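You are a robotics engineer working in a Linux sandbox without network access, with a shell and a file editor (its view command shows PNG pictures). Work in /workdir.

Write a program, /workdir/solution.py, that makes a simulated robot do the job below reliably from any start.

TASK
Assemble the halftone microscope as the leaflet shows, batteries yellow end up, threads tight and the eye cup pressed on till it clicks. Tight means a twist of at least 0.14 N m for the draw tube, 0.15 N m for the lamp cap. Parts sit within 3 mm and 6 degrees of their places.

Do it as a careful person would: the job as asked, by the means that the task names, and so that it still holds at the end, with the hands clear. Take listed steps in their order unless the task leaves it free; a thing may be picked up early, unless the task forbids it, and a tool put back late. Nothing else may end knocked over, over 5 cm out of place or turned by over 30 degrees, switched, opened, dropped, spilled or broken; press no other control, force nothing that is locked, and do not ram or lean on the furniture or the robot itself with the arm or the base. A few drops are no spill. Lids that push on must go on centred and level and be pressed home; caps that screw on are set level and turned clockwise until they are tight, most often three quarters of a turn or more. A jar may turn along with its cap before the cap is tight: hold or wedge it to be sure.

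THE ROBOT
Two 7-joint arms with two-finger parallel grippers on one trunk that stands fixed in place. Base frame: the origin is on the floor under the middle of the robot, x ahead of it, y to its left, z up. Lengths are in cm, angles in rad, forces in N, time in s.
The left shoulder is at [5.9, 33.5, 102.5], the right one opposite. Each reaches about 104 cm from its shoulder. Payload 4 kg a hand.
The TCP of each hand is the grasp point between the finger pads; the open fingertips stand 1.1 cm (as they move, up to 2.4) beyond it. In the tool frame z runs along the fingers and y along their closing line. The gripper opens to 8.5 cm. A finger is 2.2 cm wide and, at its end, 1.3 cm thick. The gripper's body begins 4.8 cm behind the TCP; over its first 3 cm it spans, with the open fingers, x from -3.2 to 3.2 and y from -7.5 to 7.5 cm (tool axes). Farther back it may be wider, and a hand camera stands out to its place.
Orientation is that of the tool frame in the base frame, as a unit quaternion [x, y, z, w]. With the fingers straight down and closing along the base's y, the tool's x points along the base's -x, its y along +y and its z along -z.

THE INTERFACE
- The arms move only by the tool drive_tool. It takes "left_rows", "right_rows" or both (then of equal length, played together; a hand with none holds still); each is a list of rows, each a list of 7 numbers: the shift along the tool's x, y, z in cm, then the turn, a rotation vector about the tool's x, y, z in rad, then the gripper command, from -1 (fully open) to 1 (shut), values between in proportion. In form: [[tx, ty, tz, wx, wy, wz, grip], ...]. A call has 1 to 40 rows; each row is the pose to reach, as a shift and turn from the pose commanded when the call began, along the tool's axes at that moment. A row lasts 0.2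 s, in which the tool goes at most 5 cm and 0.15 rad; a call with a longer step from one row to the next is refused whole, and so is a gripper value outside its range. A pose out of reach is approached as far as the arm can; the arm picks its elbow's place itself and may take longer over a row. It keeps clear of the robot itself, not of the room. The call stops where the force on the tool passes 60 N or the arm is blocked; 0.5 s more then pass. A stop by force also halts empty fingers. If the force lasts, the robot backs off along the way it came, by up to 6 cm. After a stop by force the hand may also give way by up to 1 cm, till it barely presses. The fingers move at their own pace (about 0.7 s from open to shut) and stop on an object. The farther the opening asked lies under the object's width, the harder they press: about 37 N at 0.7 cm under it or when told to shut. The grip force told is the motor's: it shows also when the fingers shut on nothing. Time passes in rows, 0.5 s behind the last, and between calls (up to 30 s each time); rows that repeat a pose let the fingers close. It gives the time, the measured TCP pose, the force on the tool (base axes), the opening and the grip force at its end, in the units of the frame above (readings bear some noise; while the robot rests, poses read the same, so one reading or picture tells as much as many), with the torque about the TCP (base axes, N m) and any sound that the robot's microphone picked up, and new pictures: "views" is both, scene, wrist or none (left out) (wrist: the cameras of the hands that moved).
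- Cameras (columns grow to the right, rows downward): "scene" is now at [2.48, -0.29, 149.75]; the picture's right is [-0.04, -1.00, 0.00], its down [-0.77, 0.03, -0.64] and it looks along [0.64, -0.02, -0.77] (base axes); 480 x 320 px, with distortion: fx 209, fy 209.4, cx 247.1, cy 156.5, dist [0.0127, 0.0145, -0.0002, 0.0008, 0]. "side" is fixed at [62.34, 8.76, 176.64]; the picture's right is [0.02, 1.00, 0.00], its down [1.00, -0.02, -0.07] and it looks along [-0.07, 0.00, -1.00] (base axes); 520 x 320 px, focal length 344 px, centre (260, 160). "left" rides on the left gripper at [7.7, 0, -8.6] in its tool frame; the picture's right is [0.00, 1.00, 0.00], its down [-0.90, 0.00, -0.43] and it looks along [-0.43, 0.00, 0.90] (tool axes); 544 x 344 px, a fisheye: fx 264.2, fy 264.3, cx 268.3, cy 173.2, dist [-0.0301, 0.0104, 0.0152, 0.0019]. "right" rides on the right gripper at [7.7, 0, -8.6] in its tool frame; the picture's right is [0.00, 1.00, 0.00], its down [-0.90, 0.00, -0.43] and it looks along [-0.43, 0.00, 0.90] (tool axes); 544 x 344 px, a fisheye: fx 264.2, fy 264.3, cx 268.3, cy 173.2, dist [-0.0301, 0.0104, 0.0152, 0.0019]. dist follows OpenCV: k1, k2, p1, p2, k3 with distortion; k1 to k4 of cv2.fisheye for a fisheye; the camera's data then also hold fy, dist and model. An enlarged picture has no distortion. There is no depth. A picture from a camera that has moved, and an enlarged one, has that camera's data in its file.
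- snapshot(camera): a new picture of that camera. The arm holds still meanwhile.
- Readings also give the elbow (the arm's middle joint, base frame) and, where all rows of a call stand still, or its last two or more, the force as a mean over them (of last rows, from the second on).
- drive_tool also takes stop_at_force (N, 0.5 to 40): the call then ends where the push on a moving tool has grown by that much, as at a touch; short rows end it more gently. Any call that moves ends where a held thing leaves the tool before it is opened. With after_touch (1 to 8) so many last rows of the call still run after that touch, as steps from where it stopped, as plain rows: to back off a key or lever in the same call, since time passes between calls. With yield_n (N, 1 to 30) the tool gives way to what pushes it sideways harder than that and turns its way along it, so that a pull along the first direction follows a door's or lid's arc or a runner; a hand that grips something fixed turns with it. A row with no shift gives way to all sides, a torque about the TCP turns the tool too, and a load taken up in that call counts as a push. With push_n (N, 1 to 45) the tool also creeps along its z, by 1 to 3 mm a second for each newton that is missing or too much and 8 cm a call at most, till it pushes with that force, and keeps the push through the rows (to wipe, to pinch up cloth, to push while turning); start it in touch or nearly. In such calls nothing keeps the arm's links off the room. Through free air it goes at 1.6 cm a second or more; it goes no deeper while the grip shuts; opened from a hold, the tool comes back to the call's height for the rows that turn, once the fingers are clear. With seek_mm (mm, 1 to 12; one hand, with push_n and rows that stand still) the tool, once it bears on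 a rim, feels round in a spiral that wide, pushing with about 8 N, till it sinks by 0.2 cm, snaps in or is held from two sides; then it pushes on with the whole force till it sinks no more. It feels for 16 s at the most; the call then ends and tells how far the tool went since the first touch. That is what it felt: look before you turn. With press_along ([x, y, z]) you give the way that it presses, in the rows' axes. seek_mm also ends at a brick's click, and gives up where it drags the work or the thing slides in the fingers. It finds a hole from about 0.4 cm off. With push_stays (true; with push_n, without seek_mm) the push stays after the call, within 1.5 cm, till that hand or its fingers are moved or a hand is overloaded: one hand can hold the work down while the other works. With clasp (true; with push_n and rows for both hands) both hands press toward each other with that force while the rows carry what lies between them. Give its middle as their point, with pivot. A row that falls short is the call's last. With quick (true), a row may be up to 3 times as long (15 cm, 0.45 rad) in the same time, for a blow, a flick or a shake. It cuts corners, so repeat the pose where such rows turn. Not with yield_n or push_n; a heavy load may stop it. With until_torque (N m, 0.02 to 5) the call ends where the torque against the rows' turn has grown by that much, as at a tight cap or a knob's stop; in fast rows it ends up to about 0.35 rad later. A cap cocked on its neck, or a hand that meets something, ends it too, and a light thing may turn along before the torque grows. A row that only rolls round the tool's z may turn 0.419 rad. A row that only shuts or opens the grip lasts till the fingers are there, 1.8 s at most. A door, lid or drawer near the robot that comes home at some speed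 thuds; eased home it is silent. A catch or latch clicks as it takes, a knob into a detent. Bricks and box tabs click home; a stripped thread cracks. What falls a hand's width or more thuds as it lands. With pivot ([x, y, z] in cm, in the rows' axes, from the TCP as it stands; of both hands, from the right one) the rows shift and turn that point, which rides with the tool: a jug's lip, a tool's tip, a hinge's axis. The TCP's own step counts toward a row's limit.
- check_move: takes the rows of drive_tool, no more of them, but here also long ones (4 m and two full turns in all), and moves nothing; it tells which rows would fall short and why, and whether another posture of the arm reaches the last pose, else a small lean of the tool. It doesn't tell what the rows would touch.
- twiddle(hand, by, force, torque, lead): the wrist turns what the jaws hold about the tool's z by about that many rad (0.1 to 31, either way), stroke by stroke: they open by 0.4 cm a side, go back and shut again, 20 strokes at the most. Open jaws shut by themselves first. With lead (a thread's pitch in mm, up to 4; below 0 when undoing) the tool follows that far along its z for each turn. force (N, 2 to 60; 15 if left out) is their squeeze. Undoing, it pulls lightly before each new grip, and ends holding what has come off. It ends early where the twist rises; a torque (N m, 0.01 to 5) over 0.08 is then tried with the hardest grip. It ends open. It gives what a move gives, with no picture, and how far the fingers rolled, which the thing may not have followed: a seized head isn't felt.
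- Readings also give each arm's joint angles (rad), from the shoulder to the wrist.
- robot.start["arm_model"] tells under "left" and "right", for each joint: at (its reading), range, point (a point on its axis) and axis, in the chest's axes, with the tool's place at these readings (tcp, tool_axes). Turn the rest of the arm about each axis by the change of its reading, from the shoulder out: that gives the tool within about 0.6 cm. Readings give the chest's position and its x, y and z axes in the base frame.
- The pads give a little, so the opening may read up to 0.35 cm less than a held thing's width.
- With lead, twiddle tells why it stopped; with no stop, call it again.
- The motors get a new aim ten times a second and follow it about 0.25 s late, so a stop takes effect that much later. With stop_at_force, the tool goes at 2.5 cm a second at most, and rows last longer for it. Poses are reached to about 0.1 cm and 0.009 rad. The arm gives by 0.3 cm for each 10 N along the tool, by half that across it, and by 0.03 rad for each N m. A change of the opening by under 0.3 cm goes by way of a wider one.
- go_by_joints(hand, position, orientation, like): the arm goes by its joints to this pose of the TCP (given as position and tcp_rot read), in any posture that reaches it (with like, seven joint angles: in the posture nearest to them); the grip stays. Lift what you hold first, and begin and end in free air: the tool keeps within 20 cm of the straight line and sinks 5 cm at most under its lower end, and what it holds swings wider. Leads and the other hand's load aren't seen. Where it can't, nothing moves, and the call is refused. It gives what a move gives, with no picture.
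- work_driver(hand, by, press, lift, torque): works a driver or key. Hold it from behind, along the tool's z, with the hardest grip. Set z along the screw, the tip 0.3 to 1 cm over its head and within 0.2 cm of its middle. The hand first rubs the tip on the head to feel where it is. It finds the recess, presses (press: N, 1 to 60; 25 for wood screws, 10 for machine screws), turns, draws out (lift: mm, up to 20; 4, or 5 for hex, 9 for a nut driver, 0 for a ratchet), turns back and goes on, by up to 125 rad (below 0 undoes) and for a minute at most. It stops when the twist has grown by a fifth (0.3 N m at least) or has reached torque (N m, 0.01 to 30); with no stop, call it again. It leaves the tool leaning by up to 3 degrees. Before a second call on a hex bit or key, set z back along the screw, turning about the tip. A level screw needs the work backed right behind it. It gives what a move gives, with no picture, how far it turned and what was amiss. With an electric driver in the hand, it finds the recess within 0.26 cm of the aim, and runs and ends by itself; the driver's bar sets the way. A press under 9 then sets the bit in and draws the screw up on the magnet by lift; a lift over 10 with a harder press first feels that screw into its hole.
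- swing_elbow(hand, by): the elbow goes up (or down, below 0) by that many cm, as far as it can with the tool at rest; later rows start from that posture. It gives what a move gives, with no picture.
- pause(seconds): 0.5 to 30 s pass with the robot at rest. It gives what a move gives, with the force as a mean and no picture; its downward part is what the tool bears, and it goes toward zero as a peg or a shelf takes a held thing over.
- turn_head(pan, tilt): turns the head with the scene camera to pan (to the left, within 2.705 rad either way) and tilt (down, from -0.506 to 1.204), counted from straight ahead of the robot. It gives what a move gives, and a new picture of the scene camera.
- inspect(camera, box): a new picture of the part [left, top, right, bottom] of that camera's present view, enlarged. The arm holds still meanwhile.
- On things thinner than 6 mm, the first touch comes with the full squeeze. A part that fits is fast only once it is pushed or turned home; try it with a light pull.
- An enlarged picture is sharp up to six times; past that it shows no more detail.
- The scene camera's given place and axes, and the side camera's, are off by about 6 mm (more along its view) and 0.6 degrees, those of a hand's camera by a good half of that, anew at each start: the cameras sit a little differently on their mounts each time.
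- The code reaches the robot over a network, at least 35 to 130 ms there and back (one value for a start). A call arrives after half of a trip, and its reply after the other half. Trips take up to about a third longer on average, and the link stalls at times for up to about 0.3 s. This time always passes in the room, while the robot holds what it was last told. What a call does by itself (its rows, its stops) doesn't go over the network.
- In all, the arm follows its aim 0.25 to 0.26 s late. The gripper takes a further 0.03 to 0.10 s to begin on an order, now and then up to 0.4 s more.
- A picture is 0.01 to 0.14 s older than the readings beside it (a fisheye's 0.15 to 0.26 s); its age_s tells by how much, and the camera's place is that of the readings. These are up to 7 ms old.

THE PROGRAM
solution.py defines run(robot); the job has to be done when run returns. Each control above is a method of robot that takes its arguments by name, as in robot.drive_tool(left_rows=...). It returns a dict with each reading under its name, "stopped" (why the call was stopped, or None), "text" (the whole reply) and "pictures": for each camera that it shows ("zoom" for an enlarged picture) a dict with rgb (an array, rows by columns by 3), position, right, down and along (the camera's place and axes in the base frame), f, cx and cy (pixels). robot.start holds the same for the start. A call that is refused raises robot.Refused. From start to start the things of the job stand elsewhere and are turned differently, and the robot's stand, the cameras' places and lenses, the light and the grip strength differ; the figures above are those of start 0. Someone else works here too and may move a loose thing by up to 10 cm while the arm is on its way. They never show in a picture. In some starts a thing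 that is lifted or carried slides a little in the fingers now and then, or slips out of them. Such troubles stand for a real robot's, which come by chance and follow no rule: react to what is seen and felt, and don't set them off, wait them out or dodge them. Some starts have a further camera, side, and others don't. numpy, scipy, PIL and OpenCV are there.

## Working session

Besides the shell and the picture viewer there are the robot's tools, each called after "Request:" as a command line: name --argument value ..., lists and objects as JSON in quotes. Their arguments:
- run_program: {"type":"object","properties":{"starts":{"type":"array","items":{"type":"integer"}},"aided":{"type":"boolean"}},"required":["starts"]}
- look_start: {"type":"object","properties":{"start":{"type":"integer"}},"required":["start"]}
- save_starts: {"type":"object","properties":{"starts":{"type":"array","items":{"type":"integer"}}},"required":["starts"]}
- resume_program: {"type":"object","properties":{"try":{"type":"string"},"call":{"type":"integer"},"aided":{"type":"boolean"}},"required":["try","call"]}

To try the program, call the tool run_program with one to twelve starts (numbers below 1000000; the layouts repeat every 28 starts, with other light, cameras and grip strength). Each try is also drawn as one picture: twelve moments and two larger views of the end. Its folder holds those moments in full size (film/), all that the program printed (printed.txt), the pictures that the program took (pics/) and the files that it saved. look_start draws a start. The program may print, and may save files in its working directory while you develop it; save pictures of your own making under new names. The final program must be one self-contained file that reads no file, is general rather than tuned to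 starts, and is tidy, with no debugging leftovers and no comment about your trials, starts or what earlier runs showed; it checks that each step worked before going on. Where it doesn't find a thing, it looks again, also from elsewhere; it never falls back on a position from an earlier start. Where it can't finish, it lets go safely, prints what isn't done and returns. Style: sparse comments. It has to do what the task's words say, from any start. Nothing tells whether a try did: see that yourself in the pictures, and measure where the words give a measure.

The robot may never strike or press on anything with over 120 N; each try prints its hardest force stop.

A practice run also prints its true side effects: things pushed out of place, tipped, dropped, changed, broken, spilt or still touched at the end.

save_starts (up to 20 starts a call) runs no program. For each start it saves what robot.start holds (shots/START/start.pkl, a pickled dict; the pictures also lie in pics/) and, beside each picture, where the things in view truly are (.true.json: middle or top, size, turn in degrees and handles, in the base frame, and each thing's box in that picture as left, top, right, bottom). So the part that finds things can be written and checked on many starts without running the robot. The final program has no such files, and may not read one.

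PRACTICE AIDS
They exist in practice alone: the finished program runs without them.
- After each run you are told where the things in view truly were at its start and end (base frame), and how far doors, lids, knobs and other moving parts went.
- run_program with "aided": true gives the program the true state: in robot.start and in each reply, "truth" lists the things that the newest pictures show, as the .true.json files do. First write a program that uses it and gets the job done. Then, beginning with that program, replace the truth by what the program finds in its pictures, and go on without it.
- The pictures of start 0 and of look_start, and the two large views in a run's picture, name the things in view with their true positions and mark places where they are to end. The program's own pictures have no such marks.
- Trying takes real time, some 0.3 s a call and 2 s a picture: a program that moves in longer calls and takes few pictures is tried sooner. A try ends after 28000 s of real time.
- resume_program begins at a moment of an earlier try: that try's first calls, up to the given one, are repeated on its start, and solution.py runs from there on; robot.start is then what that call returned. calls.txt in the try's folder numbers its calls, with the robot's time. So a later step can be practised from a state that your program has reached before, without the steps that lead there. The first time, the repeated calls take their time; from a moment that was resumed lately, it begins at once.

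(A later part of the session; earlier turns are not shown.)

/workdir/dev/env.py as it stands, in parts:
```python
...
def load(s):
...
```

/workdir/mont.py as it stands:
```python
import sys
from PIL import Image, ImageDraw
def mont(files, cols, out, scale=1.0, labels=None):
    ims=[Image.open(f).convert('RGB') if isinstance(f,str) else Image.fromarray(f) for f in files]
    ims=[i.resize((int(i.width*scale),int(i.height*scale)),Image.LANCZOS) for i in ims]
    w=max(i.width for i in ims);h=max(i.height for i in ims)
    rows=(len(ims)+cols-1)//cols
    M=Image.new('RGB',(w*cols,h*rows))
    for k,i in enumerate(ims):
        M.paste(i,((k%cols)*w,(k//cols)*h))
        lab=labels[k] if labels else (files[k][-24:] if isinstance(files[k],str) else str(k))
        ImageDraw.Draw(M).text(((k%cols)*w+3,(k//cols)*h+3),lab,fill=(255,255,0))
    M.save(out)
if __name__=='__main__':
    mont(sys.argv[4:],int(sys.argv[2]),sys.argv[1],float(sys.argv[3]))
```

```bash
cd /workdir && cat src/27_room.py src/30_hand.py
```

```text
# ---------------------------------------------------------------- the table and what is on it

TABLE_HEIGHT = 74.0
LEAFLET = Block((20, 46, 29), "white")


@dataclass(eq=False)
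class Part:
    """Heights count from the table: the mouth that takes the part, and the part's middle once it is home."""
    name: str
    shape: Lathed
    column: float
    mouth: float
    seat: float
    hold: float
    pose: Pose = None

    @property
    def reversible(self):
        return self.shape in (LENS, SPACER, SCALE)


def leaflet_steps():
    return [Part("objective lens", LENS, BARREL_X, 7.6, 4.3, 0.8),
            Part("spacer ring", SPACER, BARREL_X, 7.6, 5.7, 0.8),
            Part("scale ring", SCALE, BARREL_X, 7.6, 7.1, 0.8),
            Part("draw tube", DRAW_TUBE, BARREL_X, 7.6, 9.2, 2.3),
            Part("eyepiece", EYEPIECE, BARREL_X, 11.6, 11.7, 1.7),
            Part("eye cup", EYE_CUP, BARREL_X, 13.7, 13.9, 1.0),
            Part("first battery", BATTERY, LAMP_X, 11.6, 4.3, 1.5),
            Part("second battery", BATTERY, LAMP_X, 11.6, 9.3, 1.5),
            Part("lamp cap", LAMP_CAP, LAMP_X, 11.6, 11.8, 1.2)]


def nearest_views(views, point, count=3):
    shown = [view for view in views if view.shows(point + np.outer([0, 4], UP), margin=20).all()]
    return sorted(shown, key=lambda view: np.linalg.norm(view.camera.p - point))[:count]


class Room:
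    def __init__(self):
        self.table, self.loose, self.stand_shape = TABLE_HEIGHT, leaflet_steps(), STAND
        self.stand = self.board = self.leaflet = self.chart = self.inland = None

    def on_table(self, point, rise=0.0):
        return np.r_[point[:2], self.table + rise]

    def resting(self, shape, point, axes):
        return [Pose(self.on_table(point, shape.depth(axis)), swing(UP, axis)) for axis in axes]

    def map_out(self, views):
        """Finds the table's edge, the leaflet, the board and the stand in the pictures of a survey."""
        chart = self.chart = Chart(views, self.table + 1.2)
        chart.learn_cloth()
        cloth, ground = chart.fit("cloth"), chart.fit("cloth", "wood")
        table = chart.hull(cloth)
        self.inland = cv2.distanceTransform(table, cv2.DIST_L2, 5) * chart.STEP
        white = chart.fit("white")
        score, pose = chart.rectangle(white * table, (1 - white) * table * chart.shown.any(axis=0), (2, 42),
                                      np.arange(-0.6, 0.6, 0.02))
        self.log.append(score)
        self.leaflet = None
        if score > 0.9:
            foot = Pose(self.on_table(pose.to_base(np.array([-1.0, 0, 0]))), pose.R @ turn([0, 0.35, 0]))
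            self.leaflet = foot * Pose(LEAFLET.half * [1, 0, 1])
        self.board = self.find_body(BOARD, chart.fit("wood"), cloth)
        self.stand = self.find_body(self.stand_shape, chart.fit("steel"), ground)

    def find_body(self, body, inner, outer):
        """The board or the stand, by its base's colour first and then by its edges."""
        _, pose = self.chart.rectangle(inner, outer, 2 * body.members[0][0].half[:2], np.arange(0, np.pi, 0.05))
        pose = Pose(self.on_table(pose.p), pose.R)
        for reach, yaws in ((5, np.arange(0, 2 * np.pi, np.pi / 24)), (1.5, np.arange(-0.09, 0.1, 0.03))):
            views = nearest_views(self.chart.views, pose.p)
            guesses = [Pose(pose.p, turn(yaw * UP) @ pose.R) for yaw in yaws]
            score, pose = search(views, body, guesses, reach, [0.0], 90)[0]
        self.log.append(score)
        return refine(views, body, pose, SLIDING, (0.6, 0.45, 0.3))[0] if score > 0.25 else None

    def floors(self, spot, step):
        """Heights over the table at which a part near this spot may rest."""
        tops = [at[2] + block.half[2] for body, pose in ((BOARD, self.board), (STAND, self.stand)) if pose
                for block, at in body.members
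                if isinstance(block, Block) and box_distance((pose.to_own(spot) - at)[:2], block.half[:2]) < 2.5]
        return np.add.outer([0.0, *tops], np.arange(-0.2, 0.21, step)).ravel()

    def open_ground(self, chart):
        """Where on the table a loose part may be: not at the leaflet, between the columns or on any large print."""
        other = np.uint8((chart.fit("cloth", "wood", "steel") < 0.4) & (self.inland > 0))
        large = cv2.morphologyEx(other, cv2.MORPH_OPEN, np.ones((31, 31), np.uint8))
        region = (self.inland > 2) & (cv2.dilate(large, disc(3)) == 0)
        if self.stand:
            region &= box_distance(self.stand.to_own(chart.points)[..., :2], [5.5, 2.2]) > 0
        if self.leaflet:
            region &= LEAFLET.distance(self.leaflet.to_own(chart.points)) > 0
        return region

    def screened(self, point, eye):
        """Whether the stand is in the way of a look at the point."""
        line = point + np.arange(1.5, 20)[:, None] * unit(eye - point)
        return bool(self.stand) and self.stand_shape.distance(self.stand.to_own(line)).min() < 0.8

    def find_parts(self):
        """Matches the loose parts with the likely spots of the survey."""
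        chart = Chart(self.chart.views, self.table + 1.8)
        cells = chart.peaks(chart.detail() * self.open_ground(chart), 40, 3.2, 0.03)
        axes = directions(0.3, (0, 0.6)) + directions(0.25, (np.pi / 2, np.pi / 2)) + [-UP]
        self.sightings, self.cells = [], [chart.points[c] for c in cells]
        for shape in self.loose_shapes():
            promise = chart.blurred(chart.fit(*shape.paints - {"chrome"}), 1.2)
            for cell in sorted(cells, key=lambda cell: -promise[cell])[:16 if "black" in shape.paints else 7]:
                point = chart.points[cell]
                if views := nearest_views([view for view in chart.views if not self.screened(point, view.camera.p)], point):
                    guesses, rises = self.resting(shape, point, axes), self.floors(point, 0.2)
                    score, pose = search(views, shape, guesses, 3.0, rises, 36)[0]
                    if chart.at(self.inland, pose.p) > 0.8:
                        self.sightings.append((score, pose, shape))
        self.assign()

    def loose_shapes(self):
        return list(dict.fromkeys(part.shape for part in self.loose))

    def assign(self):
        """Shares the things sighted out among the loose parts. Sightings at one place are of one thing."""
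        things = []
        for score, pose, shape in sorted(self.sightings, key=lambda sighting: -sighting[0]):
            for place, radius, fits in things:
                if np.linalg.norm((pose.p - place)[:2]) < max(radius + 0.6 * shape.radius, 2.3):
                    fits.setdefault(shape, (score, pose))
                    break
            else:
                things.append((pose.p, shape.radius, {shape: (score, pose)}))
        gains = np.array([[max(fits.get(part.shape, [0])[0] - 0.22, 0) for *_, fits in things] for part in self.loose])
        for part in self.loose:
            part.pose = None
        for k, j in zip(*linear_sum_assignment(gains, maximize=True)):
            if gains[k, j]:
                self.loose[k].score, self.loose[k].pose = things[j][2][self.loose[k].shape]

    def identify(self, views, shape, spot):
        """The (score, pose, shape) of what close views show at the spot: this shape or one that looks like it."""
        found = []
        for other in self.loose_shapes():
            if other is shape or "black" in other.paints & shape.paints:
                guesses = self.resting(other, spot, directions(0.25, (0, np.pi)))
                found += [(*hit, other) for hit in search(views, other, guesses, 2.0, self.floors(spot, 0.1), 48)]
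        found.sort(key=lambda sighting: -sighting[0])
        return max(((*polish(views, other, pose), other) for _, pose, other in found[:6]), key=lambda hit: hit[0])


# ---------------------------------------------------------------- hands

DOWN = np.diag([-1.0, 1.0, -1.0])
FULL_OPENING = 8.5
EASY_POSTURE = [-0.3, 0.4, -0.8, 1.45, 0.3, 1.45, 2.2]
CLEAR_SIGHT = 0.2
ARM, FOREARM, WRIST = 42.08, 31.43, 30.95
FISHEYE_F, FISHEYE_CENTRE = 264.0, np.array([270.0, 172.0])


def tool_axes(yaw, lean=np.zeros(3)):
    """Fingers down and turned by yaw about the vertical, then leant by a level rotation vector."""
    return turn(lean) @ turn(yaw * UP) @ DOWN


def fingertip(opening):
    """How far the fingertips stand beyond the TCP."""
    return -3.27 + np.sqrt(5.7 ** 2 - (opening / 2 - 0.6) ** 2)


class Hand:
    def __init__(self, robot, side, readings):
        self.robot, self.side, self.readings = robot, side, readings
        self.sign = 1 if side == "left" else -1
        self.lens, self.offsets = Lens(), []
        self.grip = 1.0 if self.read("finger_force") > 5 else 1 - 2 * min(self.opening / FULL_OPENING, 1)
        joints = np.array(robot.start["arm_model"][side]["point"])
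        self.shoulder = joints[1] + readings["chest position"]

    def read(self, name):
        return self.readings[f"{self.side}_{name}"]

    @property
    def pose(self):
        return Pose(np.array(self.read("position"), float), Rotation.from_quat(self.read("tcp_rot")).as_matrix())

    @property
    def opening(self):
        return self.read("width")

    def call(self, control, **arguments):
        reply = getattr(self.robot, control)(**arguments)
        self.readings.update({key: value for key, value in reply.items() if key != "pictures"})
        return reply

    def bearing(self, point):
        return float(np.arctan2(point[1] - self.shoulder[1], point[0] - self.shoulder[0]))

    def yaw_and_lean(self, pose):
        """The yaw is given within the range that this wrist can turn through."""
        lean = swing(-UP, pose.axis)
        level = lean.T @ pose.R @ DOWN
        stop = self.bearing(pose.p) - self.sign * 0.45
        yaw = np.arctan2(level[1, 0], level[0, 0])
        return stop + self.sign * (self.sign * (yaw - stop) % (2 * np.pi)), rotvec(lean)

    def reaches(self, pose, spare=1.5):
        """A quick guess at whether the arm, with its elbow up, can take this pose."""
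        line = pose.p - WRIST * pose.axis - self.shoulder
        span = np.linalg.norm(line)
        if not 28 < span < ARM + FOREARM - spare:
            return False
        bend = np.arccos((span ** 2 + FOREARM ** 2 - ARM ** 2) / (2 * span * FOREARM))
        forearm = turn(bend * unit(np.cross(UP, line))) @ line
        twist = self.sign * (self.yaw_and_lean(pose)[0] - self.bearing(pose.p))
        return angle_between(forearm, pose.axis) < 1.95 and 0.25 < twist < 5.7

    def unwind(self, position):
        """Goes by the joints into the posture that the work is planned for."""
        axes = tool_axes(self.bearing(position) + self.sign * 0.5)
        self.call("go_by_joints", hand=self.side, position=[float(x) for x in position], like=EASY_POSTURE,
                  orientation=Rotation.from_matrix(axes).as_quat().tolist())

    def between(self, start, goal, stride, twist):
        (yaw0, lean0), (yaw1, lean1) = self.yaw_and_lean(start), self.yaw_and_lean(goal)
        rotation = abs(yaw1 - yaw0) + np.linalg.norm(lean1 - lean0)
        count = int(max(np.linalg.norm(goal.p - start.p) / stride, rotation / twist)) + 1
        return [Pose(start.p + s * (goal.p - start.p), tool_axes(yaw0 + s * (yaw1 - yaw0), lean0 + s * (lean1 - lean0)))
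                for s in np.arange(1, count + 1) / count]

    def trace(self, goals, stride, twist):
        poses = [self.pose]
        for goal in goals:
            poses += self.between(poses[-1], goal, stride, twist)
        return poses[1:]

    def rows(self, poses):
        back = self.pose.inverse()
        return [[*map(float, step.p), *map(float, rotvec(step.R)), self.grip] for step in (back * p for p in poses)]

    def drive(self, rows, **options):
        return self.call("drive_tool", **{f"{self.side}_rows": rows}, **options)

    def can_reach(self, *goals):
        rows = self.rows(self.trace(goals, 100, 0.8))
        try:
            return "every row is in reach" in self.robot.check_move(**{f"{self.side}_rows": rows})["text"]
        except self.robot.Refused:
            return False

    def move(self, *goals, stride=3.5, twist=0.13):
        """Goes through the poses in free air."""
        poses = self.trace(goals, stride, twist)
        while poses:
            count = next((k for k, pose in enumerate(poses[:40]) if np.linalg.norm(rotvec(self.pose.R.T @ pose.R)) > 2.8), 40)
            reply = self.drive(self.rows(poses[:count]))
            last, poses = poses[:count][-1], poses[count:]
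            if reply["stopped"] or np.linalg.norm(self.pose.p - last.p) > 1.5:
                raise Trouble(f"the {self.side} hand did not get where it was sent: {reply['stopped']}")

    def shift(self, by, stride=1.0, **options):
        """A straight move from the commanded pose; tells whether it was stopped."""
        count = int(np.linalg.norm(by) / stride) + 1
        step = self.pose.R.T @ by / count
        return self.drive([[*map(float, k * step), 0, 0, 0, self.grip] for k in range(1, count + 1)], **options)["stopped"]

    def settle(self, goal, tolerance=0.04):
        """Works off the arm's small level error. The arm only answers to a step of some size, so each one has a hop."""
        for _ in range(6):
            pose = self.pose
            if np.hypot(*(goal.p - pose.p)[:2]) < tolerance and np.linalg.norm(rotvec(pose.R.T @ goal.R)) < 0.008:
                return
            self.drive(self.rows([goal.shifted(0.3 * UP), goal]))

    def set_opening(self, opening):
        self.grip = float(1 - 2 * np.clip(opening / FULL_OPENING, 0, 1))
        self.drive([[0, 0, 0, 0, 0, 0, self.grip]])

    def picture(self, point, span):
        """An enlarged view of a ball of that radius round the point."""
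        local = (self.pose * CAMERA).to_own(point)
        off_axis = np.arctan2(np.hypot(*local[:2]), local[2])
        middle = FISHEYE_CENTRE + FISHEYE_F * off_axis * unit(local[:2] + 1e-9)
        half = max(45.0, FISHEYE_F * np.arctan(span / np.linalg.norm(local)))
        box = np.clip(np.r_[middle - half, middle + half], 0, [544, 344, 544, 344])
        reply = self.robot.inspect(camera=self.side, box=[int(b) for b in box])
        view = View(reply["pictures"]["zoom"], self.lens)
        self.offsets.append((view.told * CAMERA.inverse()).p - self.pose.p)
        self.lens.offset = np.mean(self.offsets, axis=0)
        return view


def looking_at(point, yaw, pitch, distance):
    """The tool pose whose camera sees the point clear of the fingers, at that pitch from straight down."""
    axes = tool_axes(yaw, (pitch - CLEAR_SIGHT) * heading(yaw - np.pi / 2))
    sight = np.array([-np.sin(CLEAR_SIGHT), 0, np.cos(CLEAR_SIGHT)])
    return Pose(point - axes @ (distance * sight + CAMERA.p), axes)
```

```bash
cd /workdir && cat dev/dbg.py dev/c1.py dev/env.py
```

```text
import pickle, time
np.set_printoptions(precision=3, suppress=True, linewidth=170)
def st(h,tag=''):
    r=h.readings; yaw,lean=h.yaw_and_lean(h.pose)
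    ex=[l for l in r['text'].split('\n') if not l.startswith(('left_','right_','time_s','chest','head','left joints','right joints'))]
    print(tag,'t',r['time_s'],h.pose.p,'yaw %.3f'%yaw,lean[:2],'F',h.read('ft_force'),'T',h.read('torque'),'w',h.opening,h.read('finger_force'),ex or '')
def tru(r,name): return [t for t in r['truth'] if name in t['name']]
SHOTS=[]
def keep(tag,views,things):
    for v in views:
        im=(255*(v.rgb/255.)**0.7).astype(np.uint8)
        for sh,po in things:
            _,px,_=v.outline(sh,po,0.08)
            q=np.rint(px[v.inside(px)]).astype(int); im[q[:,1],q[:,0]]=(0,255,0)
        SHOTS.append(tag); cv2.imwrite('fit_%02d_%s.jpg'%(len(SHOTS),tag.replace(' ','_')),im[...,::-1])
_call=Hand.call
def _logged(self,control,**a):
    r=_call(self,control,**a)
    ex=[l for l in r['text'].split('\n') if not l.startswith(('left_','right_','time_s','chest','head','left joints','right joints'))]
    if ex: print('   !',r['time_s'],self.side,control,[e[:230] for e in ex],r.get(self.side+'_joint angles') if 'reach' in r['text'] else '')
    return r
Hand.call=_logged
def run(robot):
    t0=time.time()
    rd=dict(robot.start); H={s:Hand(robot,s,rd) for s in ('left','right')}
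    T={}; D=[]
    def note(r):
        for t in r.get('truth',[]): T[(t['name'],tuple(t['centre']))]=t
    note(robot.start)
    _insp=robot.inspect
    last={}
    def pic(h,tag,P,span):
        h.shift(np.zeros(3))
        local=(h.pose*CAMERA).to_own(P); off=np.arctan2(np.hypot(*local[:2]),local[2]); m=FISHEYE_CENTRE+FISHEYE_F*off*unit(local[:2]+1e-9)
        half=np.maximum(45,FISHEYE_F*np.arctan(np.array(span)/np.linalg.norm(local)))
        box=np.clip(np.r_[m-half,m+half],0,[544,344,544,344])
        r=robot.inspect(camera=h.side,box=[int(b) for b in box]); note(r)
        D.append(dict(tag=tag,side=h.side,p=h.pose.p,R=h.pose.R,P=P,pic=r['pictures']['zoom']))
    park={s:Pose(np.array([38,52.*h.sign,104]),tool_axes(h.bearing([38,52*h.sign])+0.5*h.sign)) for s,h in H.items()}
    for s in sorted(H,key=lambda s:-abs(H[s].pose.p[1])): H[s].unwind(park[s].p)
    print('unwound',rd['left_joint angles'],rd['right_joint angles'],time.time()-t0)
    for s,ys in (('right',(-46,-25,-4)),('left',(48,29,10))):
        h=H[s]
        for x,y,pitch in [(55,y,0.25) for y in ys]+[(77,y,0.5) for y in ys[::-1]]:
            P=np.array([x,y,75.]); g=looking_at(P,h.bearing(P)+0.35*h.sign,pitch,38)

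            h.move(g); pic(h,'survey',P,(20,15))
        h.move(park[s])
    print('survey',time.time()-t0,rd['time_s'])
    names=['objective lens','spacer ring','scale ring','draw tube','eyepiece','eye cup','lamp battery','lamp cap','microscope stand']
    for s in ('right','left'):
        h=H[s]
        for t in sorted(list(T.values()),key=lambda t:t['centre'][1]*h.sign):
            c=np.array(t['centre'])
            if t['name'] not in names or (s=='left')!=(c[1]>0): continue
            if t['name']=='microscope stand':
                P=c+[0,0,2.7]; views=((0.35,0.8,24),(0.35,0.25,16),(1.8,0.5,22),(3.1,0.4,24),(1.0,0.3,30),(4.6,0.5,20)); span=6.5
            else:
                P=c; views=((0.35,0.55,26),(1.5,0.55,26)); span=5
            for yaw,pitch,dist in views:
                for k in range(8):
                    g=looking_at(P,h.bearing(P)+h.sign*(yaw-(yaw-0.35)*k/8),pitch+0.03*k,dist)
                    if h.reaches(g): break
                else: print('no view',t['name'],c); continue
                if g.p[2]<89.5: g=looking_at(P,h.bearing(P)+h.sign*(yaw-(yaw-0.35)*k/8),pitch+0.03*k,dist+(89.5-g.p[2])*1.3)
                try: h.move(g)
                except Trouble as e: print(e,t['name'],g.p,h.pose.p); continue
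                pic(h,t['name'],P,(span,span))
        h.move(park[s])
    print('all',time.time()-t0,rd['time_s'])
    pickle.dump(dict(D=D,T=list(T.values())),open('data.pkl','wb'))
import glob,pickle,sys,time
sys.path[:0]=['/workdir']
from mont import mont
for _f in sorted(glob.glob('/workdir/src/*.py')): exec(compile(open(_f).read(),_f,'exec'))
np.set_printoptions(precision=3, suppress=True, linewidth=160)
def draw(v,things,zoom=1,gamma=0.7,step=0.08,crop=None):
    im=(255*(v.rgb/255.)**gamma).astype(np.uint8)
    im=cv2.resize(im,None,fx=zoom,fy=zoom,interpolation=cv2.INTER_CUBIC)
    for sh,po in things:
        _,px,_=v.outline(sh,po)
        for u in px[v.inside(px)]:
            q=np.rint((u+0.5)*zoom-0.5).astype(int); im[q[1],q[0]]=(0,255,0) 
    if crop:
        c=np.rint(v.project(things[0][1].p)*zoom).astype(int); im=np.pad(im,((crop,crop),(crop,crop),(0,0)))
        c=np.clip(c,0,np.array(im.shape[1::-1])-2*crop); im=im[c[1]:c[1]+2*crop,c[0]:c[0]+2*crop]
    return np.ascontiguousarray(im)
def fit_outline(sets,shape,iters=5,reach=0.08):
    """sets: (view, pose); prints where each corner's circle is found"""
    for j,(r,z) in enumerate(shape.outline):
        if r==0: continue
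        x=np.array([r,z])
        for it in range(iters):
            A=[];B=[];W=[]
            for v,po in sets:
                out=heading(np.linspace(0,6.283,120,endpoint=False)); keep=shape.seen(r*out+z*UP,po.to_own(v.camera.p)); out=out[keep]
                if not len(out): continue
                P=x[0]*out+x[1]*UP; pr=lambda Q:v.project(po.to_base(Q)); px=pr(P)
                n=unit(pr(P+1e-3*np.cross(UP,out))-px)[:,::-1]*[1,-1]; sc=v.scale(po.p)
                f,c=v.nearest_edges(px,n,reach*sc*(1 if it<2 else 0.6))
                A.append(np.c_[((pr(P+1e-3*out)-px)*n).sum(1),((pr(P+1e-3*UP)-px)*n).sum(1)]*1e3/sc);B.append(f/sc);W.append(c)
            if not A: break
            A=np.concatenate(A);B=np.concatenate(B);W=np.concatenate(W); w=W/(1+(B/0.025)**2)
            x=x+np.linalg.solve(A.T@(A*w[:,None])+0.5*np.eye(2),A.T@(w*B))
        else: print('  %.3f %.3f -> %.3f %.3f  n %d met %.2f'%(r,z+shape.height/2,x[0],x[1]+shape.height/2,len(W),(W*np.exp(-(B/0.02)**2)).mean()))
import json
def loadv(path,lens):
    d=json.load(open(path.replace('.png','.json'))); d['rgb']=cv2.imread(path)[...,::-1].copy(); return View(d,lens)
def bundle(views,things,free_f=False,rounds=6):
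    """poses, mount and every corner free"""
    lens=views[0].lens; n=len(things); f0=[v.f for v in views]
    outl=[sh.outline.copy() for sh,_ in things]; sizes=[o.size for o in outl]
    x=np.r_[lens.mount.p,rotvec(lens.mount.R),0,np.concatenate([p.p for _,p in things]),np.concatenate([o.ravel() for o in outl])]; x0=x.copy()
    def un(x):
        lens.mount=Pose(x[:3],turn(x[3:6]))
        for v,f in zip(views,f0): v.f=f*(1+x[6])
        return x[7:7+3*n].reshape(n,3),[o.reshape(-1,2) for o in np.split(x[7+3*n:],np.cumsum(sizes)[:-1])]
    out0=heading(np.linspace(0,6.283,60,endpoint=False))
    for it in range(rounds):
        P,O=un(x); obs=[]
        for v in views:
            for k,(sh,_) in enumerate(things):
                J=[];U=[]
                for j,(r,z) in enumerate(sh.outline):
                    o=out0[sh.seen(r*out0+z*UP,v.camera.p-P[k])]
                    if r>0: J+=[j]*len(o); U.append(o)
                J=np.array(J);U=np.concatenate(U); X=P[k]+O[k][J,:1]*U+O[k][J,1:]*UP; px=v.project(X); sc=v.scale(P[k])
                nn=unit(v.project(X+1e-3*np.cross(UP,U))-px)[:,::-1]*[1,-1]
                f,c=v.nearest_edges(px,nn,max(2,0.05*sc)); obs.append((v,k,J,U,px+f[:,None]*nn,nn,np.sqrt(c)))
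        def res(x):
            P,O=un(x)
            return np.r_[np.concatenate([((v.project(P[k]+O[k][J,:1]*U+O[k][J,1:]*UP)-u)*nn).sum(1)*w for v,k,J,U,u,nn,w in obs]),(x-x0)[7+3*n:]/0.05,x[6]*(10 if free_f else 1e6),x[:3]/0.3]
        x=least_squares(res,x,loss='cauchy',f_scale=0.7,x_scale='jac',max_nfev=12).x; r=res(x)
    P,O=un(x); print('mount',x[:3],x[3:6]*1000,'f',x[6],'med',np.median(abs(r[r!=0]))); print(P)
    return P,O
DATA={int(p.split('start')[1].split('/')[0]):p for p in glob.glob('/workdir/runs/01[78]_start*/data.pkl')}
NAME={'lamp battery':'battery'}
def load(s):
    d=pickle.load(open(DATA[s],'rb')); lens={k:Lens() for k in ('left','right')}; V=[]
    for e in d['D']:
        v=View(e['pic'],lens[e['side']]); v.tag,v.side,v.P,v.tcp=e['tag'],e['side'],e['P'],Pose(e['p'],e['R']); V.append(v)
    for k in lens: lens[k].offset=np.mean([(v.told*CAMERA.inverse()).p-v.tcp.p for v in V if v.side==k],axis=0)
    T=[]
    for t in d['T']:
        t=dict(t); t['name']=NAME.get(t['name'],t['name']); t['centre']=np.array(t['centre'])
        if not any(u['name']==t['name'] and np.linalg.norm(u['centre']-t['centre'])<1 for u in T): T.append(t)
    return V,T,lens
def sheet(ims,cols,out,w=None):
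    h=max(i.shape[0] for i in ims); W=max(i.shape[1] for i in ims)
    ims=[np.pad(i if i.ndim==3 else np.dstack([i]*3),((0,h-i.shape[0]),(0,W-i.shape[1]),(0,0))) for i in ims]
    ims+=[np.zeros_like(ims[0])]*(-len(ims)%cols)
    im=np.vstack([np.hstack(ims[k:k+cols]) for k in range(0,len(ims),cols)])
    if w: im=cv2.resize(im,None,fx=w/im.shape[1],fy=w/im.shape[1],interpolation=cv2.INTER_AREA)
    cv2.imwrite(out,im[...,::-1])
def loadc(s):
    """calibrated views, and the things with their fitted poses"""
    V,T,L=load(s); r=pickle.load(open('/workdir/dev/fits2.pkl','rb'))[s]
    L['right'].mount=Pose(*r['mount']); L['left'].mount=Pose(*r['lmount'])
    for t in r['things']:
        t['pose']=Pose(t['p'],t['R']); t['views']=[v for v in V if v.tag.endswith(t['name']) and np.linalg.norm(v.P-t['true'])<0.5]
    return V,T,L,r

SHAPES={'objective lens':LENS,'spacer ring':SPACER,'scale ring':SCALE,'draw tube':DRAW_TUBE,'eyepiece':EYEPIECE,'eye cup':EYE_CUP,'battery':BATTERY,'lamp cap':LAMP_CAP}
def true_board(T):
    bd=[t for t in T if 'board' in t['name']][0]; return Pose(np.r_[bd['centre'][:2],74.],turn(UP*np.radians(bd['yaw']+90)))
def true_stand(T):
    st=[t for t in T if 'stand' in t['name']][0]; return Pose(np.r_[st['centre'][:2],74.],turn(UP*np.radians(st['yaw'])))
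def loadr(s):
    V,T,L=load(s); c=pickle.load(open('/workdir/dev/cal%d.pkl'%s,'rb'))
    for k,l in L.items(): l.mount=Pose(*c['L'][k][:2]); l.cloth=c['L'][k][2]
    L['right'].play=0.08; L['left'].play=0.2
    r=Room(); r.log=[]; r.stand=Pose(*c['stand']); r.board=Pose(*c['board']); r.leaflet=Pose(*c['leaflet']); r.inland=c['inland']; r.table=r.stand.p[2]
    r.chart=Chart([v for v in V if v.tag=='survey'],r.table+1.2)
    return V,T,L,r
```

```bash
cd /workdir && cat dev/x1.py dev/x1lib.py dev/x3.py dev/a9.py dev/a14.py; ls runs; cat shots/0/pics/000_scene.true.json | head -80
```

```text
def calib_true(h,T):
    s=T['microscope stand'][0]; c=np.array(s['centre']); d=heading(np.radians(s['yaw']))
    things=[(BARREL,Pose(np.r_[(c-2.8*d)[:2],78.3])),(LAMP_TUBE,Pose(np.r_[(c+4.2*d)[:2],80.3]))]
    P=np.r_[(c+0.7*d)[:2],82.5]; vs=[]
    for yaw,pitch,dist in ((0,0.8,25),(0,0.45,24),(-1.5,0.45,24),(-2.8,0.4,24)):
        h.move(looking_at(P,h.bearing(P)-0.2+yaw,pitch,dist)); h.shift(np.zeros(3)); vs.append(h.picture(P,6.5))
    px=[]
    for v in vs:
        for sh,po in things:
            e=Evidence(v,po.p,8,14); sc=e.scores(sh,po); m=e.side//2; sc=sc[m-12:m+13,m-12:m+13]
            k=np.unravel_index(sc.argmax(),sc.shape); px.append(v.project(po.p)+(np.array(k[::-1])-12)/e.zoom)
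    def f(x):
        h.lens.mount=Pose(x[:3],turn(x[3:6]))
        return np.r_[np.concatenate([(v.project(po.p+x[6:9])-px[2*i+j])/2 for i,v in enumerate(vs) for j,(sh,po) in enumerate(things)]),x[:3]/0.3,x[3:6]/0.006,x[6:]/0.3]
    x=least_squares(f,np.zeros(9),loss='soft_l1').x; print(x,f(x))
    po,q=refine(vs,[(sh,p.shifted(x[6:9])) for sh,p in things],LEVEL,learn_mount=True)
    print('stand',po[0].p,po[1].p,np.linalg.norm((po[0].p-po[1].p)[:2]),q,h.lens.mount.p,rotvec(h.lens.mount.R))
    keep('stand',vs,[(BARREL,po[0]),(LAMP_TUBE,po[1])])
    return po
def locate_true(h,name,c):
    sh=SHAPES[name]; vs=[]; c=np.array(c)
    for yaw in (0,-1.0):
        h.move(looking_at(c,h.bearing(c)-0.2+yaw,0.6,29)); h.shift(np.zeros(3)); vs.append(h.picture(c,4))
    t=time.time()
    hits=search(vs,sh,c,1.0,directions(0.17,(0,0.7)),np.arange(73.7,75.2,0.15))
    po,q=refine(vs,[(sh,hits[0][1])]); print(name,'score',hits[0][0],po[0].p,po[0].axis,q,'true',c,time.time()-t)
    keep(name,vs,[(sh,po[0])])
    return po[0]
HOLD={'objective lens':0.7,'spacer ring':0.7,'scale ring':0.7,'draw tube':2.0,'eyepiece':1.8,'eye cup':0.8,'battery':1.8,'lamp cap':1.05}
def take(h,name,po,yaw=-0.3):
    sh=SHAPES[name]; w=3.08 if name=='draw tube' else 2*sh.radius
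    R=tool_axes(h.bearing(po.p)+yaw,rotvec(swing(UP,po.axis)))
    g=Pose(po.p+po.axis*(sh.height/2-HOLD[name]+fingertip(w)),R)
    h.grip=1-2*(w+1.5)/8.5
    h.move(Pose(np.r_[g.p[:2]+4*po.axis[:2],85],R),g.shifted(4*po.axis)); h.move(g,stride=1); h.settle(g,0.1)
    h.set_opening(0); st(h,'shut')
    held=h.pose.inverse()*po
    h.shift(3*UP); h.move(Pose(np.r_[h.pose.p[:2]-[0,0],85],h.pose.R),Pose(np.r_[h.pose.p[:2]-[4,0],95],h.pose.R))
    return held
def in_hand(h,name,held):
    sh=SHAPES[name]; v=h.picture((h.pose*held).p,3.2)
    po,q=refine([v],[(sh,v.tool*held)]); new=v.tool.inverse()*po[0]
    print('held',name,held.p,held.axis,'->',new.p,new.axis,q); keep('held '+name,[v],[(sh,po[0])])
    return new
def above(held,target,yaw):
    R=tool_axes(yaw); R=swing(R@held.axis,UP)@R
    return Pose(target-R@held.p,R)
def run(robot):
    rd=dict(robot.start); L=Hand(robot,'left',rd); h=Hand(robot,'right',rd)
    T={}
    for t in robot.start['truth']: T.setdefault(t['name'],[]).append(t)
    h.lens.table_colour=np.zeros(3)
    L.unwind(np.array([42,45,106.])); h.unwind(np.array([48,-30,106.])); print(rd['left_joint angles'],rd['right_joint angles'])
    bar,lamp=calib_true(h,T); top=bar.p+3.3*UP
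    for name in ('objective lens','spacer ring','scale ring','draw tube'):
        sh=SHAPES[name]
        po=locate_true(h,name,T[name][0]['centre']); held=take(h,name,po)
        d=lamp.p-bar.p; yaw=-((-np.arctan2(d[1],d[0])-0.3)%np.pi+0.3)
        if name=='draw tube': yaw=h.bearing(top)-0.1
        h.move(above(held,top+(sh.height/2+8)*UP,yaw)); h.shift(np.zeros(3))
        held=in_hand(h,name,held)
        g=above(held,top+(sh.height/2+0.4)*UP,yaw); h.move(g,stride=1.5); h.settle(g); print('err',h.pose.p-g.p)
        if name=='draw tube': break
        for k in range(3):
            s=h.shift(-0.33*UP,0.15,stop_at_force=3); st(h,'down'); print('   bottom',(h.pose*held).p-sh.height/2*UP-top)
            if s: break
        h.set_opening(3.6); st(h,'open'); h.shift(8*UP,3)
        h.picture(top,3); print(tru(robot.snapshot(camera='right'),name))
    s=h.shift(-1.5*UP,0.15,stop_at_force=4); st(h,'down'); print('   bottom',(h.pose*held).p-sh.height/2*UP-top)
    print('STATE',repr(h.lens.mount.p.tolist()),repr(rotvec(h.lens.mount.R).tolist()),h.lens.offset.tolist(),bar.p.tolist(),lamp.p.tolist(),held.p.tolist(),held.axis.tolist())
    pickle.dump(dict(mount=(h.lens.mount.p,h.lens.mount.R),bar=bar.p,lamp=lamp.p,held=(held.p,held.R)),open('state.pkl','wb'))
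def calib_true(h,T):
    s=T['microscope stand'][0]; c=np.array(s['centre']); d=heading(np.radians(s['yaw']))
    things=[(BARREL,Pose(np.r_[(c-2.8*d)[:2],78.3])),(LAMP_TUBE,Pose(np.r_[(c+4.2*d)[:2],80.3]))]
    P=np.r_[(c+0.7*d)[:2],82.5]; vs=[]
    for yaw,pitch,dist in ((0,0.8,25),(0,0.45,24),(-1.5,0.45,24),(-2.8,0.4,24)):
        h.move(looking_at(P,h.bearing(P)-0.2+yaw,pitch,dist)); h.shift(np.zeros(3)); vs.append(h.picture(P,6.5))
    px=[]
    for v in vs:
        for sh,po in things:
            e=Evidence(v,po.p,8,14); sc=e.scores(sh,po); m=e.side//2; sc=sc[m-12:m+13,m-12:m+13]
            k=np.unravel_index(sc.argmax(),sc.shape); px.append(v.project(po.p)+(np.array(k[::-1])-12)/e.zoom)
    def f(x):
        h.lens.mount=Pose(x[:3],turn(x[3:6]))
        return np.r_[np.concatenate([(v.project(po.p+x[6:9])-px[2*i+j])/2 for i,v in enumerate(vs) for j,(sh,po) in enumerate(things)]),x[:3]/0.3,x[3:6]/0.006,x[6:]/0.3]
    x=least_squares(f,np.zeros(9),loss='soft_l1').x; print(x,f(x))
    po,q=refine(vs,[(sh,p.shifted(x[6:9])) for sh,p in things],LEVEL,learn_mount=True)
    print('stand',po[0].p,po[1].p,np.linalg.norm((po[0].p-po[1].p)[:2]),q,h.lens.mount.p,rotvec(h.lens.mount.R))
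    keep('stand',vs,[(BARREL,po[0]),(LAMP_TUBE,po[1])])
    return po
def locate_true(h,name,c):
    sh=SHAPES[name]; vs=[]; c=np.array(c)
    for yaw in (0,-1.0):
        h.move(looking_at(c,h.bearing(c)-0.2+yaw,0.6,29)); h.shift(np.zeros(3)); vs.append(h.picture(c,4))
    t=time.time()
    hits=search(vs,sh,c,1.0,directions(0.17,(0,0.7)),np.arange(73.7,75.2,0.15))
    po,q=refine(vs,[(sh,hits[0][1])]); print(name,'score',hits[0][0],po[0].p,po[0].axis,q,'true',c,time.time()-t)
    keep(name,vs,[(sh,po[0])])
    return po[0]
HOLD={'objective lens':0.7,'spacer ring':0.7,'scale ring':0.7,'draw tube':2.0,'eyepiece':1.8,'eye cup':0.8,'battery':1.8,'lamp cap':1.05}
def take(h,name,po,yaw=-0.3):
    sh=SHAPES[name]; w=3.08 if name=='draw tube' else 2*sh.radius
    R=tool_axes(h.bearing(po.p)+yaw,rotvec(swing(UP,po.axis)))
    g=Pose(po.p+po.axis*(sh.height/2-HOLD[name]+fingertip(w)),R)
    h.grip=1-2*(w+1.5)/8.5
    h.move(Pose(np.r_[g.p[:2]+4*po.axis[:2],85],R),g.shifted(4*po.axis)); h.move(g,stride=1); h.settle(g,0.1)
    h.set_opening(0); st(h,'shut')
    held=h.pose.inverse()*po
    h.shift(3*UP); h.move(Pose(np.r_[h.pose.p[:2]-[0,0],85],h.pose.R),Pose(np.r_[h.pose.p[:2]-[4,0],95],h.pose.R))
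    return held
def in_hand(h,name,held):
    sh=SHAPES[name]; v=h.picture((h.pose*held).p,3.2)
    po,q=refine([v],[(sh,v.tool*held)]); new=v.tool.inverse()*po[0]
    print('held',name,held.p,held.axis,'->',new.p,new.axis,q); keep('held '+name,[v],[(sh,po[0])])
    return new
def above(held,target,yaw):
    R=tool_axes(yaw); R=swing(R@held.axis,UP)@R
    return Pose(target-R@held.p,R)
def show(robot,*names):
    r=robot.snapshot(camera='right'); print('TRUE',[(t['name'],t['centre'],t['yaw'],t['tilt']) for t in r['truth'] if any(n in t['name'] for n in names)])
HOLD['battery']=1.0
def run(robot):
    rd=dict(robot.start); h=Hand(robot,'right',rd)
    h.lens.mount=Pose(np.array([0.177,0.039,-0.220]),turn([-0.00331,-0.00119,0.00217])); h.lens.table_colour=np.zeros(3)
    bar=np.array([58.4,-43.745,78.3]); lamp=np.array([62.904,-38.386,80.3])
    h.shift(6*UP,3)
    for name,c,topz,depth in (('battery',[71.0,-24.6,76.5],85.6,3.6),('battery',[71.5,-6.4,76.5],85.6,3.6),('lamp cap',[47.2,-13.3,75.5],85.6,0.8)):
        sh=SHAPES[name]; top=np.r_[lamp[:2],topz]
        po=locate_true(h,name,c); held=take(h,name,po)
        yaw=-0.4
        h.move(above(held,top+(sh.height/2+6)*UP,yaw)); h.shift(np.zeros(3))
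        new=in_hand(h,name,held); held.R=np.diag([1.,-1,-1]); held.p[1]=0
        g=above(held,top+(sh.height/2+0.4)*UP,yaw); h.move(g,stride=1.5); h.settle(g); print('err',h.pose.p-g.p)
        if name=='lamp cap': break
        for k in range(4):
            s=h.shift(-1.0*UP,0.2,stop_at_force=5); st(h,'down'); print('   bottom',(h.pose*held).p-sh.height/2*UP-top)
            if s: break
        show(robot,name)
        h.set_opening(2*sh.radius+1.5); st(h,'open'); h.shift(6*UP,3); show(robot,name)
        h.picture(top,3)
    s=h.shift(-1.4*UP,0.2,stop_at_force=4); st(h,'down'); print('   bottom',(h.pose*held).p-sh.height/2*UP-top); show(robot,name)
    for stroke in range(6):
        for k in range(3):
            r=h.drive([[0,0,0,0,0,0.2*j,1] for j in range(1,9)],push_n=5,until_torque=0.2); st(h,'turn')
            if r['stopped']: break
        show(robot,name,'stand')
        if r['stopped']: break
        h.set_opening(4.2); st(h,'open')
        g=Pose(np.r_[lamp[:2],h.pose.p[2]],tool_axes(-0.4)); h.move(g,twist=0.14); h.settle(g); st(h,'back')
        h.set_opening(0); st(h,'shut')
exec(open('/workdir/dev/env.py').read())
import multiprocessing as mp
def one(s):
    cv2.setNumThreads(1)
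    V,T,L,r=loadr(s); t=time.time()
    r.find_parts(); out='%d %.0fs'%(s,time.time()-t)
    for p in r.loose:
        tt=[t for t in T if SHAPES.get(t['name']) is p.shape]
        if p.pose is None: out+=' %s MISSING'%p.name; continue
        t=min(tt,key=lambda t:np.linalg.norm(t['centre']-p.pose.p)); e=np.linalg.norm(t['centre']-p.pose.p)
        wrong=max([h[0] for h in r.sightings if h[2] is p.shape and min(np.linalg.norm(u['centre']-h[1].p) for u in tt)>3]+[0])
        ax=p.pose.axis*(np.sign(p.pose.axis[2]+1e-6) if p.reversible else 1)
        te=np.degrees(angle_between(ax,UP))-t['tilt']
        out+=' %s %.2f/%.2f e%.1f%s%s'%(p.name[:4],p.score,wrong,e,'!!!' if e>1.0 else '',' tilt%+d'%te if abs(te)>15 else '')
    if 0: out+='\n      rank '+str(sorted((int(np.argmin(d)),round(min(d),1)) for d in [[float(np.linalg.norm((c-t['centre'])[:2])) for c in r.cells] for t in T if t['name'] in SHAPES]))+str(len(r.cells))
    return out
if __name__=='__main__':
    with mp.Pool(2) as p:
        for o in p.imap(one,list(map(int,sys.argv[1:])) or sorted(DATA)): print(o,flush=True)
exec(open('/workdir/dev/env.py').read())
import multiprocessing as mp
F=pickle.load(open('/workdir/dev/fits2.pkl','rb'))
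def one(s):
    cv2.setNumThreads(1); out=[]
    V,T,L,r=loadr(s); L['left'].mount=Pose(*F[s]['lmount']); L['left'].play=0.1; L['right'].play=0.05
    rng=np.random.default_rng(s)
    for t in F[s]['things']:
        w=[v for v in V if v.tag.endswith(t['name']) and np.linalg.norm(v.P-t['true'])<0.5]
        sh=SHAPES[t['name']]; res={}; t0=time.time()
        spot=t['true']+np.r_[rng.normal(0,0.4,2),0]
        sc,po,o=r.identify(w,sh,spot); ax=t['R'][:,2]
        ang=angle_between(po.axis,ax); ang=min(ang,np.pi-ang) if sh in (LENS,SPACER,SCALE) else ang
        t1=time.time()-t0
        # a wrong part looked for here
        oth=[k for k in SHAPES.values() if k is not sh and not ('black' in k.paints&sh.paints)]; k=oth[rng.integers(len(oth))]
        out.append((t['name'],s,t['side'],round(np.degrees(t['tilt'])),sc,o is sh,r.identify(w,k,spot)[0],np.linalg.norm(po.p-t['true']),np.degrees(ang),t1))
    return out
if __name__=='__main__':
    with mp.Pool(2) as p: R=sum(p.map(one,list(map(int,sys.argv[1:])) or sorted(DATA)),[])
    for n in SHAPES:
        A=[x for x in R if x[0]==n]; M=np.array([x[4:9] for x in A]); print(n,'min',M.min(0),'med',np.median(M,0),'max',M.max(0),'t %.1f'%np.mean([x[-1] for x in A]))
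        for x in A:
            if x[7]>0.25 or x[8]>5 or not x[5]: print('     ',x[1:4],np.array(x[4:9]))
002_start0
004_start0
005_start0
006_start0
007_start4
008_start4
009_start4
010_start4
011_start4
012_start4
013_start4
014_start4
015_start4
016_start4
017_start0
017_start15
017_start18
017_start8
018_start1
018_start11
018_start13
018_start14
018_start16
018_start19
018_start2
018_start3
018_start32
018_start5
018_start7
018_start9
{"time_s": 0.0, "things": [{"name": "microscope stand", "centre": [67.7, -23.3, 79.8], "size": [13.6, 8.0, 11.6], "yaw": -13.0, "tilt": 0, "foot_top_z": [74.0, 85.6], "box": [284, 126, 302, 164]}, {"name": "objective lens", "centre": [51.9, 13.3, 75.2], "size": [2.4, 2.4, 1.4], "yaw": -78.0, "tilt": 35, "foot_top_z": [73.8, 76.6]}, {"name": "spacer ring", "centre": [52.7, 30.5, 75.2], "size": [2.4, 2.4, 1.4], "yaw": 87.0, "tilt": 32, "foot_top_z": [73.8, 76.6], "box": [169, 178, 176, 184]}, {"name": "scale ring", "centre": [60.7, 5.6, 75.6], "size": [2.4, 2.4, 1.4], "yaw": -105.0, "tilt": 0, "foot_top_z": [74.9, 76.3], "box": [229, 161, 235, 166]}, {"name": "eyepiece", "centre": [63.7, 11.4, 76.9], "size": [2.9, 2.9, 4.0], "yaw": -24.0, "tilt": 0, "foot_top_z": [74.9, 78.9], "box": [216, 152, 222, 161]}, {"name": "lamp battery", "centre": [77.2, 29.6, 76.5], "size": [1.4, 1.4, 5.0], "yaw": -90.0, "tilt": 0, "foot_top_z": [74.0, 79.0], "box": [181, 133, 186, 142]}, {"name": "lamp battery", "centre": [66.1, 33.2, 76.5], "size": [1.4, 1.4, 5.0], "yaw": 65.0, "tilt": 0, "foot_top_z": [74.0, 79.0], "box": [169, 150, 174, 160]}, {"name": "draw tube", "centre": [75.7, 7.2, 76.9], "size": [4.1, 4.1, 4.8], "yaw": -18.0, "tilt": 16, "foot_top_z": [73.8, 79.9], "box": [224, 132, 233, 143]}, {"name": "eye cup", "centre": [54.6, -8.7, 75.0], "size":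 [3.9, 3.9, 2.0], "yaw": 135.0, "tilt": 0, "foot_top_z": [74.0, 76.0], "box": [261, 169, 270, 179]}, {"name": "lamp cap", "centre": [62.7, -4.1, 75.0], "size": [3.0, 3.0, 2.1], "yaw": -82.0, "tilt": 0, "foot_top_z": [74.0, 76.1], "box": [250, 156, 257, 164]}, {"name": "microscope parts board", "centre": [63.2, 15.1, 75.5], "size": [30.0, 21.0, 3.1], "yaw": -89.0, "tilt": 0, "foot_top_z": [74.0, 77.1], "box": [175, 142, 245, 183]}]}
```

View /workdir/start0/pics/000_scene.png

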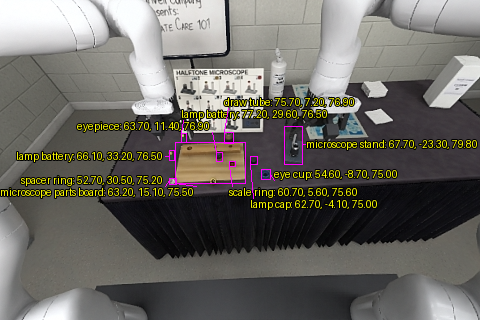

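```bash
cd /workdir && ls shots && cat > dev/lay.py <<'E'
import json,glob,sys
for s in sorted(int(p.split('/')[1]) for p in glob.glob('shots/*')):
    T={}
    for f in glob.glob('shots/%d/pics/*.true.json'%s):
        for t in json.load(open(f))['things']: T[(t['name'],tuple(t['centre']))]=t
    sh={'microscope stand':'ST','microscope parts board':'BD','objective lens':'len','spacer ring':'spa','scale ring':'sca','draw tube':'drw','eyepiece':'eyp','eye cup':'cup','lamp battery':'bat','lamp cap':'cap'}
    o=list(sh)
    print(s,' '.join('%s(%.0f,%.0f%s)'%(sh.get(t['name'],t['name']),*t['centre'][:2],(' y%d'%t['yaw'] if t['name'].startswith('micro') else '')+(' T%d'%t['tilt'] if t['tilt'] else '')) for t in sorted(T.values(),key=lambda t:o.index(t['name']) if t['name'] in o else 99)))
E
python dev/lay.py
```

```text
0
1
10
11
12
13
14
15
16
17
18
19
2
28
29
3
30
4
5
56
57
6
7
8
9
0 ST(68,-23 y-13) BD(63,15 y-89) len(52,13 T35) spa(53,30 T32) sca(61,6) drw(76,7 T16) eyp(64,11) cup(55,-9) bat(77,30) bat(66,33) cap(63,-4)
1 ST(58,-15 y92) BD(62,18 y-92) len(73,10 T38) spa(53,14) sca(78,23) drw(55,6) eyp(80,17) cup(66,37) bat(63,20) bat(70,-9) cap(77,6)
2 ST(58,-14 y79) BD(57,15 y-93) len(68,-9) spa(61,-4) sca(48,30) drw(70,8 T16) eyp(55,21) cup(68,-19) bat(74,25) bat(52,2) cap(59,-26) leaflet(92,10)
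3 ST(69,-24 y-81) BD(69,14 y-90) len(71,13) spa(68,-13) sca(59,-3) drw(58,34) eyp(82,12) cup(65,-2 T18) bat(64,28) bat(69,24) cap(72,39)
4 ST(60,-42 y50) BD(59,-1 y-90) len(49,-18) spa(58,-23) sca(55,7) drw(77,-31) eyp(63,-18) cup(48,4 T23) bat(72,-6) bat(71,-25) cap(47,-13 T22)
5 ST(62,-42 y158) len(57,23) spa(66,-28) sca(77,-24) drw(77,9) eyp(78,-4) cup(69,15 T24) bat(53,15) bat(62,-14) cap(56,-25)
6 ST(63,-28 y-112) BD(59,9 y-90) len(50,25) spa(70,-11) sca(56,-4) drw(59,26) eyp(74,10) cup(63,-14) bat(52,-14) bat(72,20) cap(50,17)
7 ST(65,-13 y69) BD(57,13 y-87) len(69,36) spa(74,0) sca(55,31) drw(75,26) eyp(56,14) cup(69,18 T17) bat(51,-1) bat(52,20) cap(48,-16)
8 ST(62,-30 y-174) BD(58,6 y-82) len(52,-6) spa(50,-26) sca(67,-12) drw(55,20) eyp(59,-13 T90) cup(61,-19) bat(48,-18) bat(63,-6) cap(48,19)
9 ST(64,-39 y40) len(79,12) spa(64,-26) sca(53,-9 T38) drw(56,-25) eyp(55,22) cup(57,2) bat(60,10) bat(74,-14) cap(54,17)
10 ST(68,-22 y58) BD(60,12 y-87) len(66,-8) spa(54,-8) sca(57,5) drw(80,1) eyp(72,16) cup(70,28 T18) bat(55,-14) bat(77,-5) cap(56,-1)
11 ST(59,-9 y177) BD(59,16 y-87) len(56,23) spa(58,-22) sca(48,36) drw(47,4 T16) eyp(74,25) cup(75,18) bat(73,6) bat(69,-11) cap(54,7)
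12 ST(61,-37 y-9) BD(64,4 y-89) len(57,14) spa(54,21) sca(61,-11) drw(79,18) eyp(76,6) cup(63,-26) bat(61,-16) bat(64,18) cap(71,-27)
13 ST(61,-28 y104) BD(63,8 y-91) len(58,3) spa(63,-16) sca(63,-6) drw(73,-24) eyp(52,28 T90) cup(78,0) bat(65,24) bat(63,4) cap(76,22)
14 ST(67,-29 y13) BD(59,9 y-90) len(75,-5) spa(55,-23) sca(57,20) drw(65,-14) eyp(74,10 T90) cup(51,31) bat(66,-7) bat(60,28) cap(49,-24)
15 ST(74,-26 y-121) BD(69,9 y-90) len(59,22) spa(62,-14) sca(78,-8) drw(82,12) eyp(66,20) cup(60,-3) bat(75,26) bat(63,5) cap(60,10)
16 ST(63,-35 y-93) BD(59,-1 y-90) len(56,16) spa(54,-40) sca(48,-24) drw(69,15 T16) eyp(61,-15) cup(70,-18 T16) bat(56,-18) bat(59,-7) cap(51,-14)
17 ST(58,-30 y103) BD(70,5 y-92) len(68,-25) spa(73,-13) sca(63,-6) drw(60,1) eyp(66,20) cup(67,2) bat(69,13) bat(73,-30) cap(62,11)
18 ST(64,-26 y4) BD(64,4 y-90) len(58,11) spa(76,-20) sca(77,3) drw(74,27) eyp(52,4) cup(63,-13) bat(52,-2) bat(67,22 T90) cap(78,-4)
19 ST(67,-28 y152) BD(69,16 y-93) len(62,27) spa(68,12) sca(75,-11) drw(70,20) eyp(57,9) cup(62,-14) bat(60,0) bat(66,2) cap(85,30)
28 ST(68,-23 y-13) BD(63,15 y-89) len(52,13 T35) spa(53,30 T32) sca(61,6) drw(76,7 T16) eyp(64,11) cup(55,-9) bat(77,30) bat(66,33) cap(63,-4)
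29 ST(58,-15 y92) BD(62,18 y-92) len(73,10 T38) spa(53,14) sca(78,23) drw(55,6) eyp(80,17) cup(66,37) bat(63,20) bat(70,-9) cap(77,6)
30 ST(58,-14 y79) BD(57,15 y-93) len(68,-9) spa(61,-4) sca(48,30) drw(70,8 T16) eyp(55,21) cup(68,-19) bat(74,25) bat(52,2) cap(59,-26)
56 ST(68,-23 y-13) BD(63,15 y-89) len(52,13 T35) spa(53,30 T32) sca(61,6) drw(76,7 T16) eyp(64,11) cup(55,-9) bat(77,30) bat(66,33) cap(63,-4)
57 ST(58,-15 y92) BD(62,18 y-92) len(73,10 T38) spa(53,14) sca(78,23) drw(55,6) eyp(80,17) cup(66,37) bat(63,20) bat(70,-9) cap(77,6)
```

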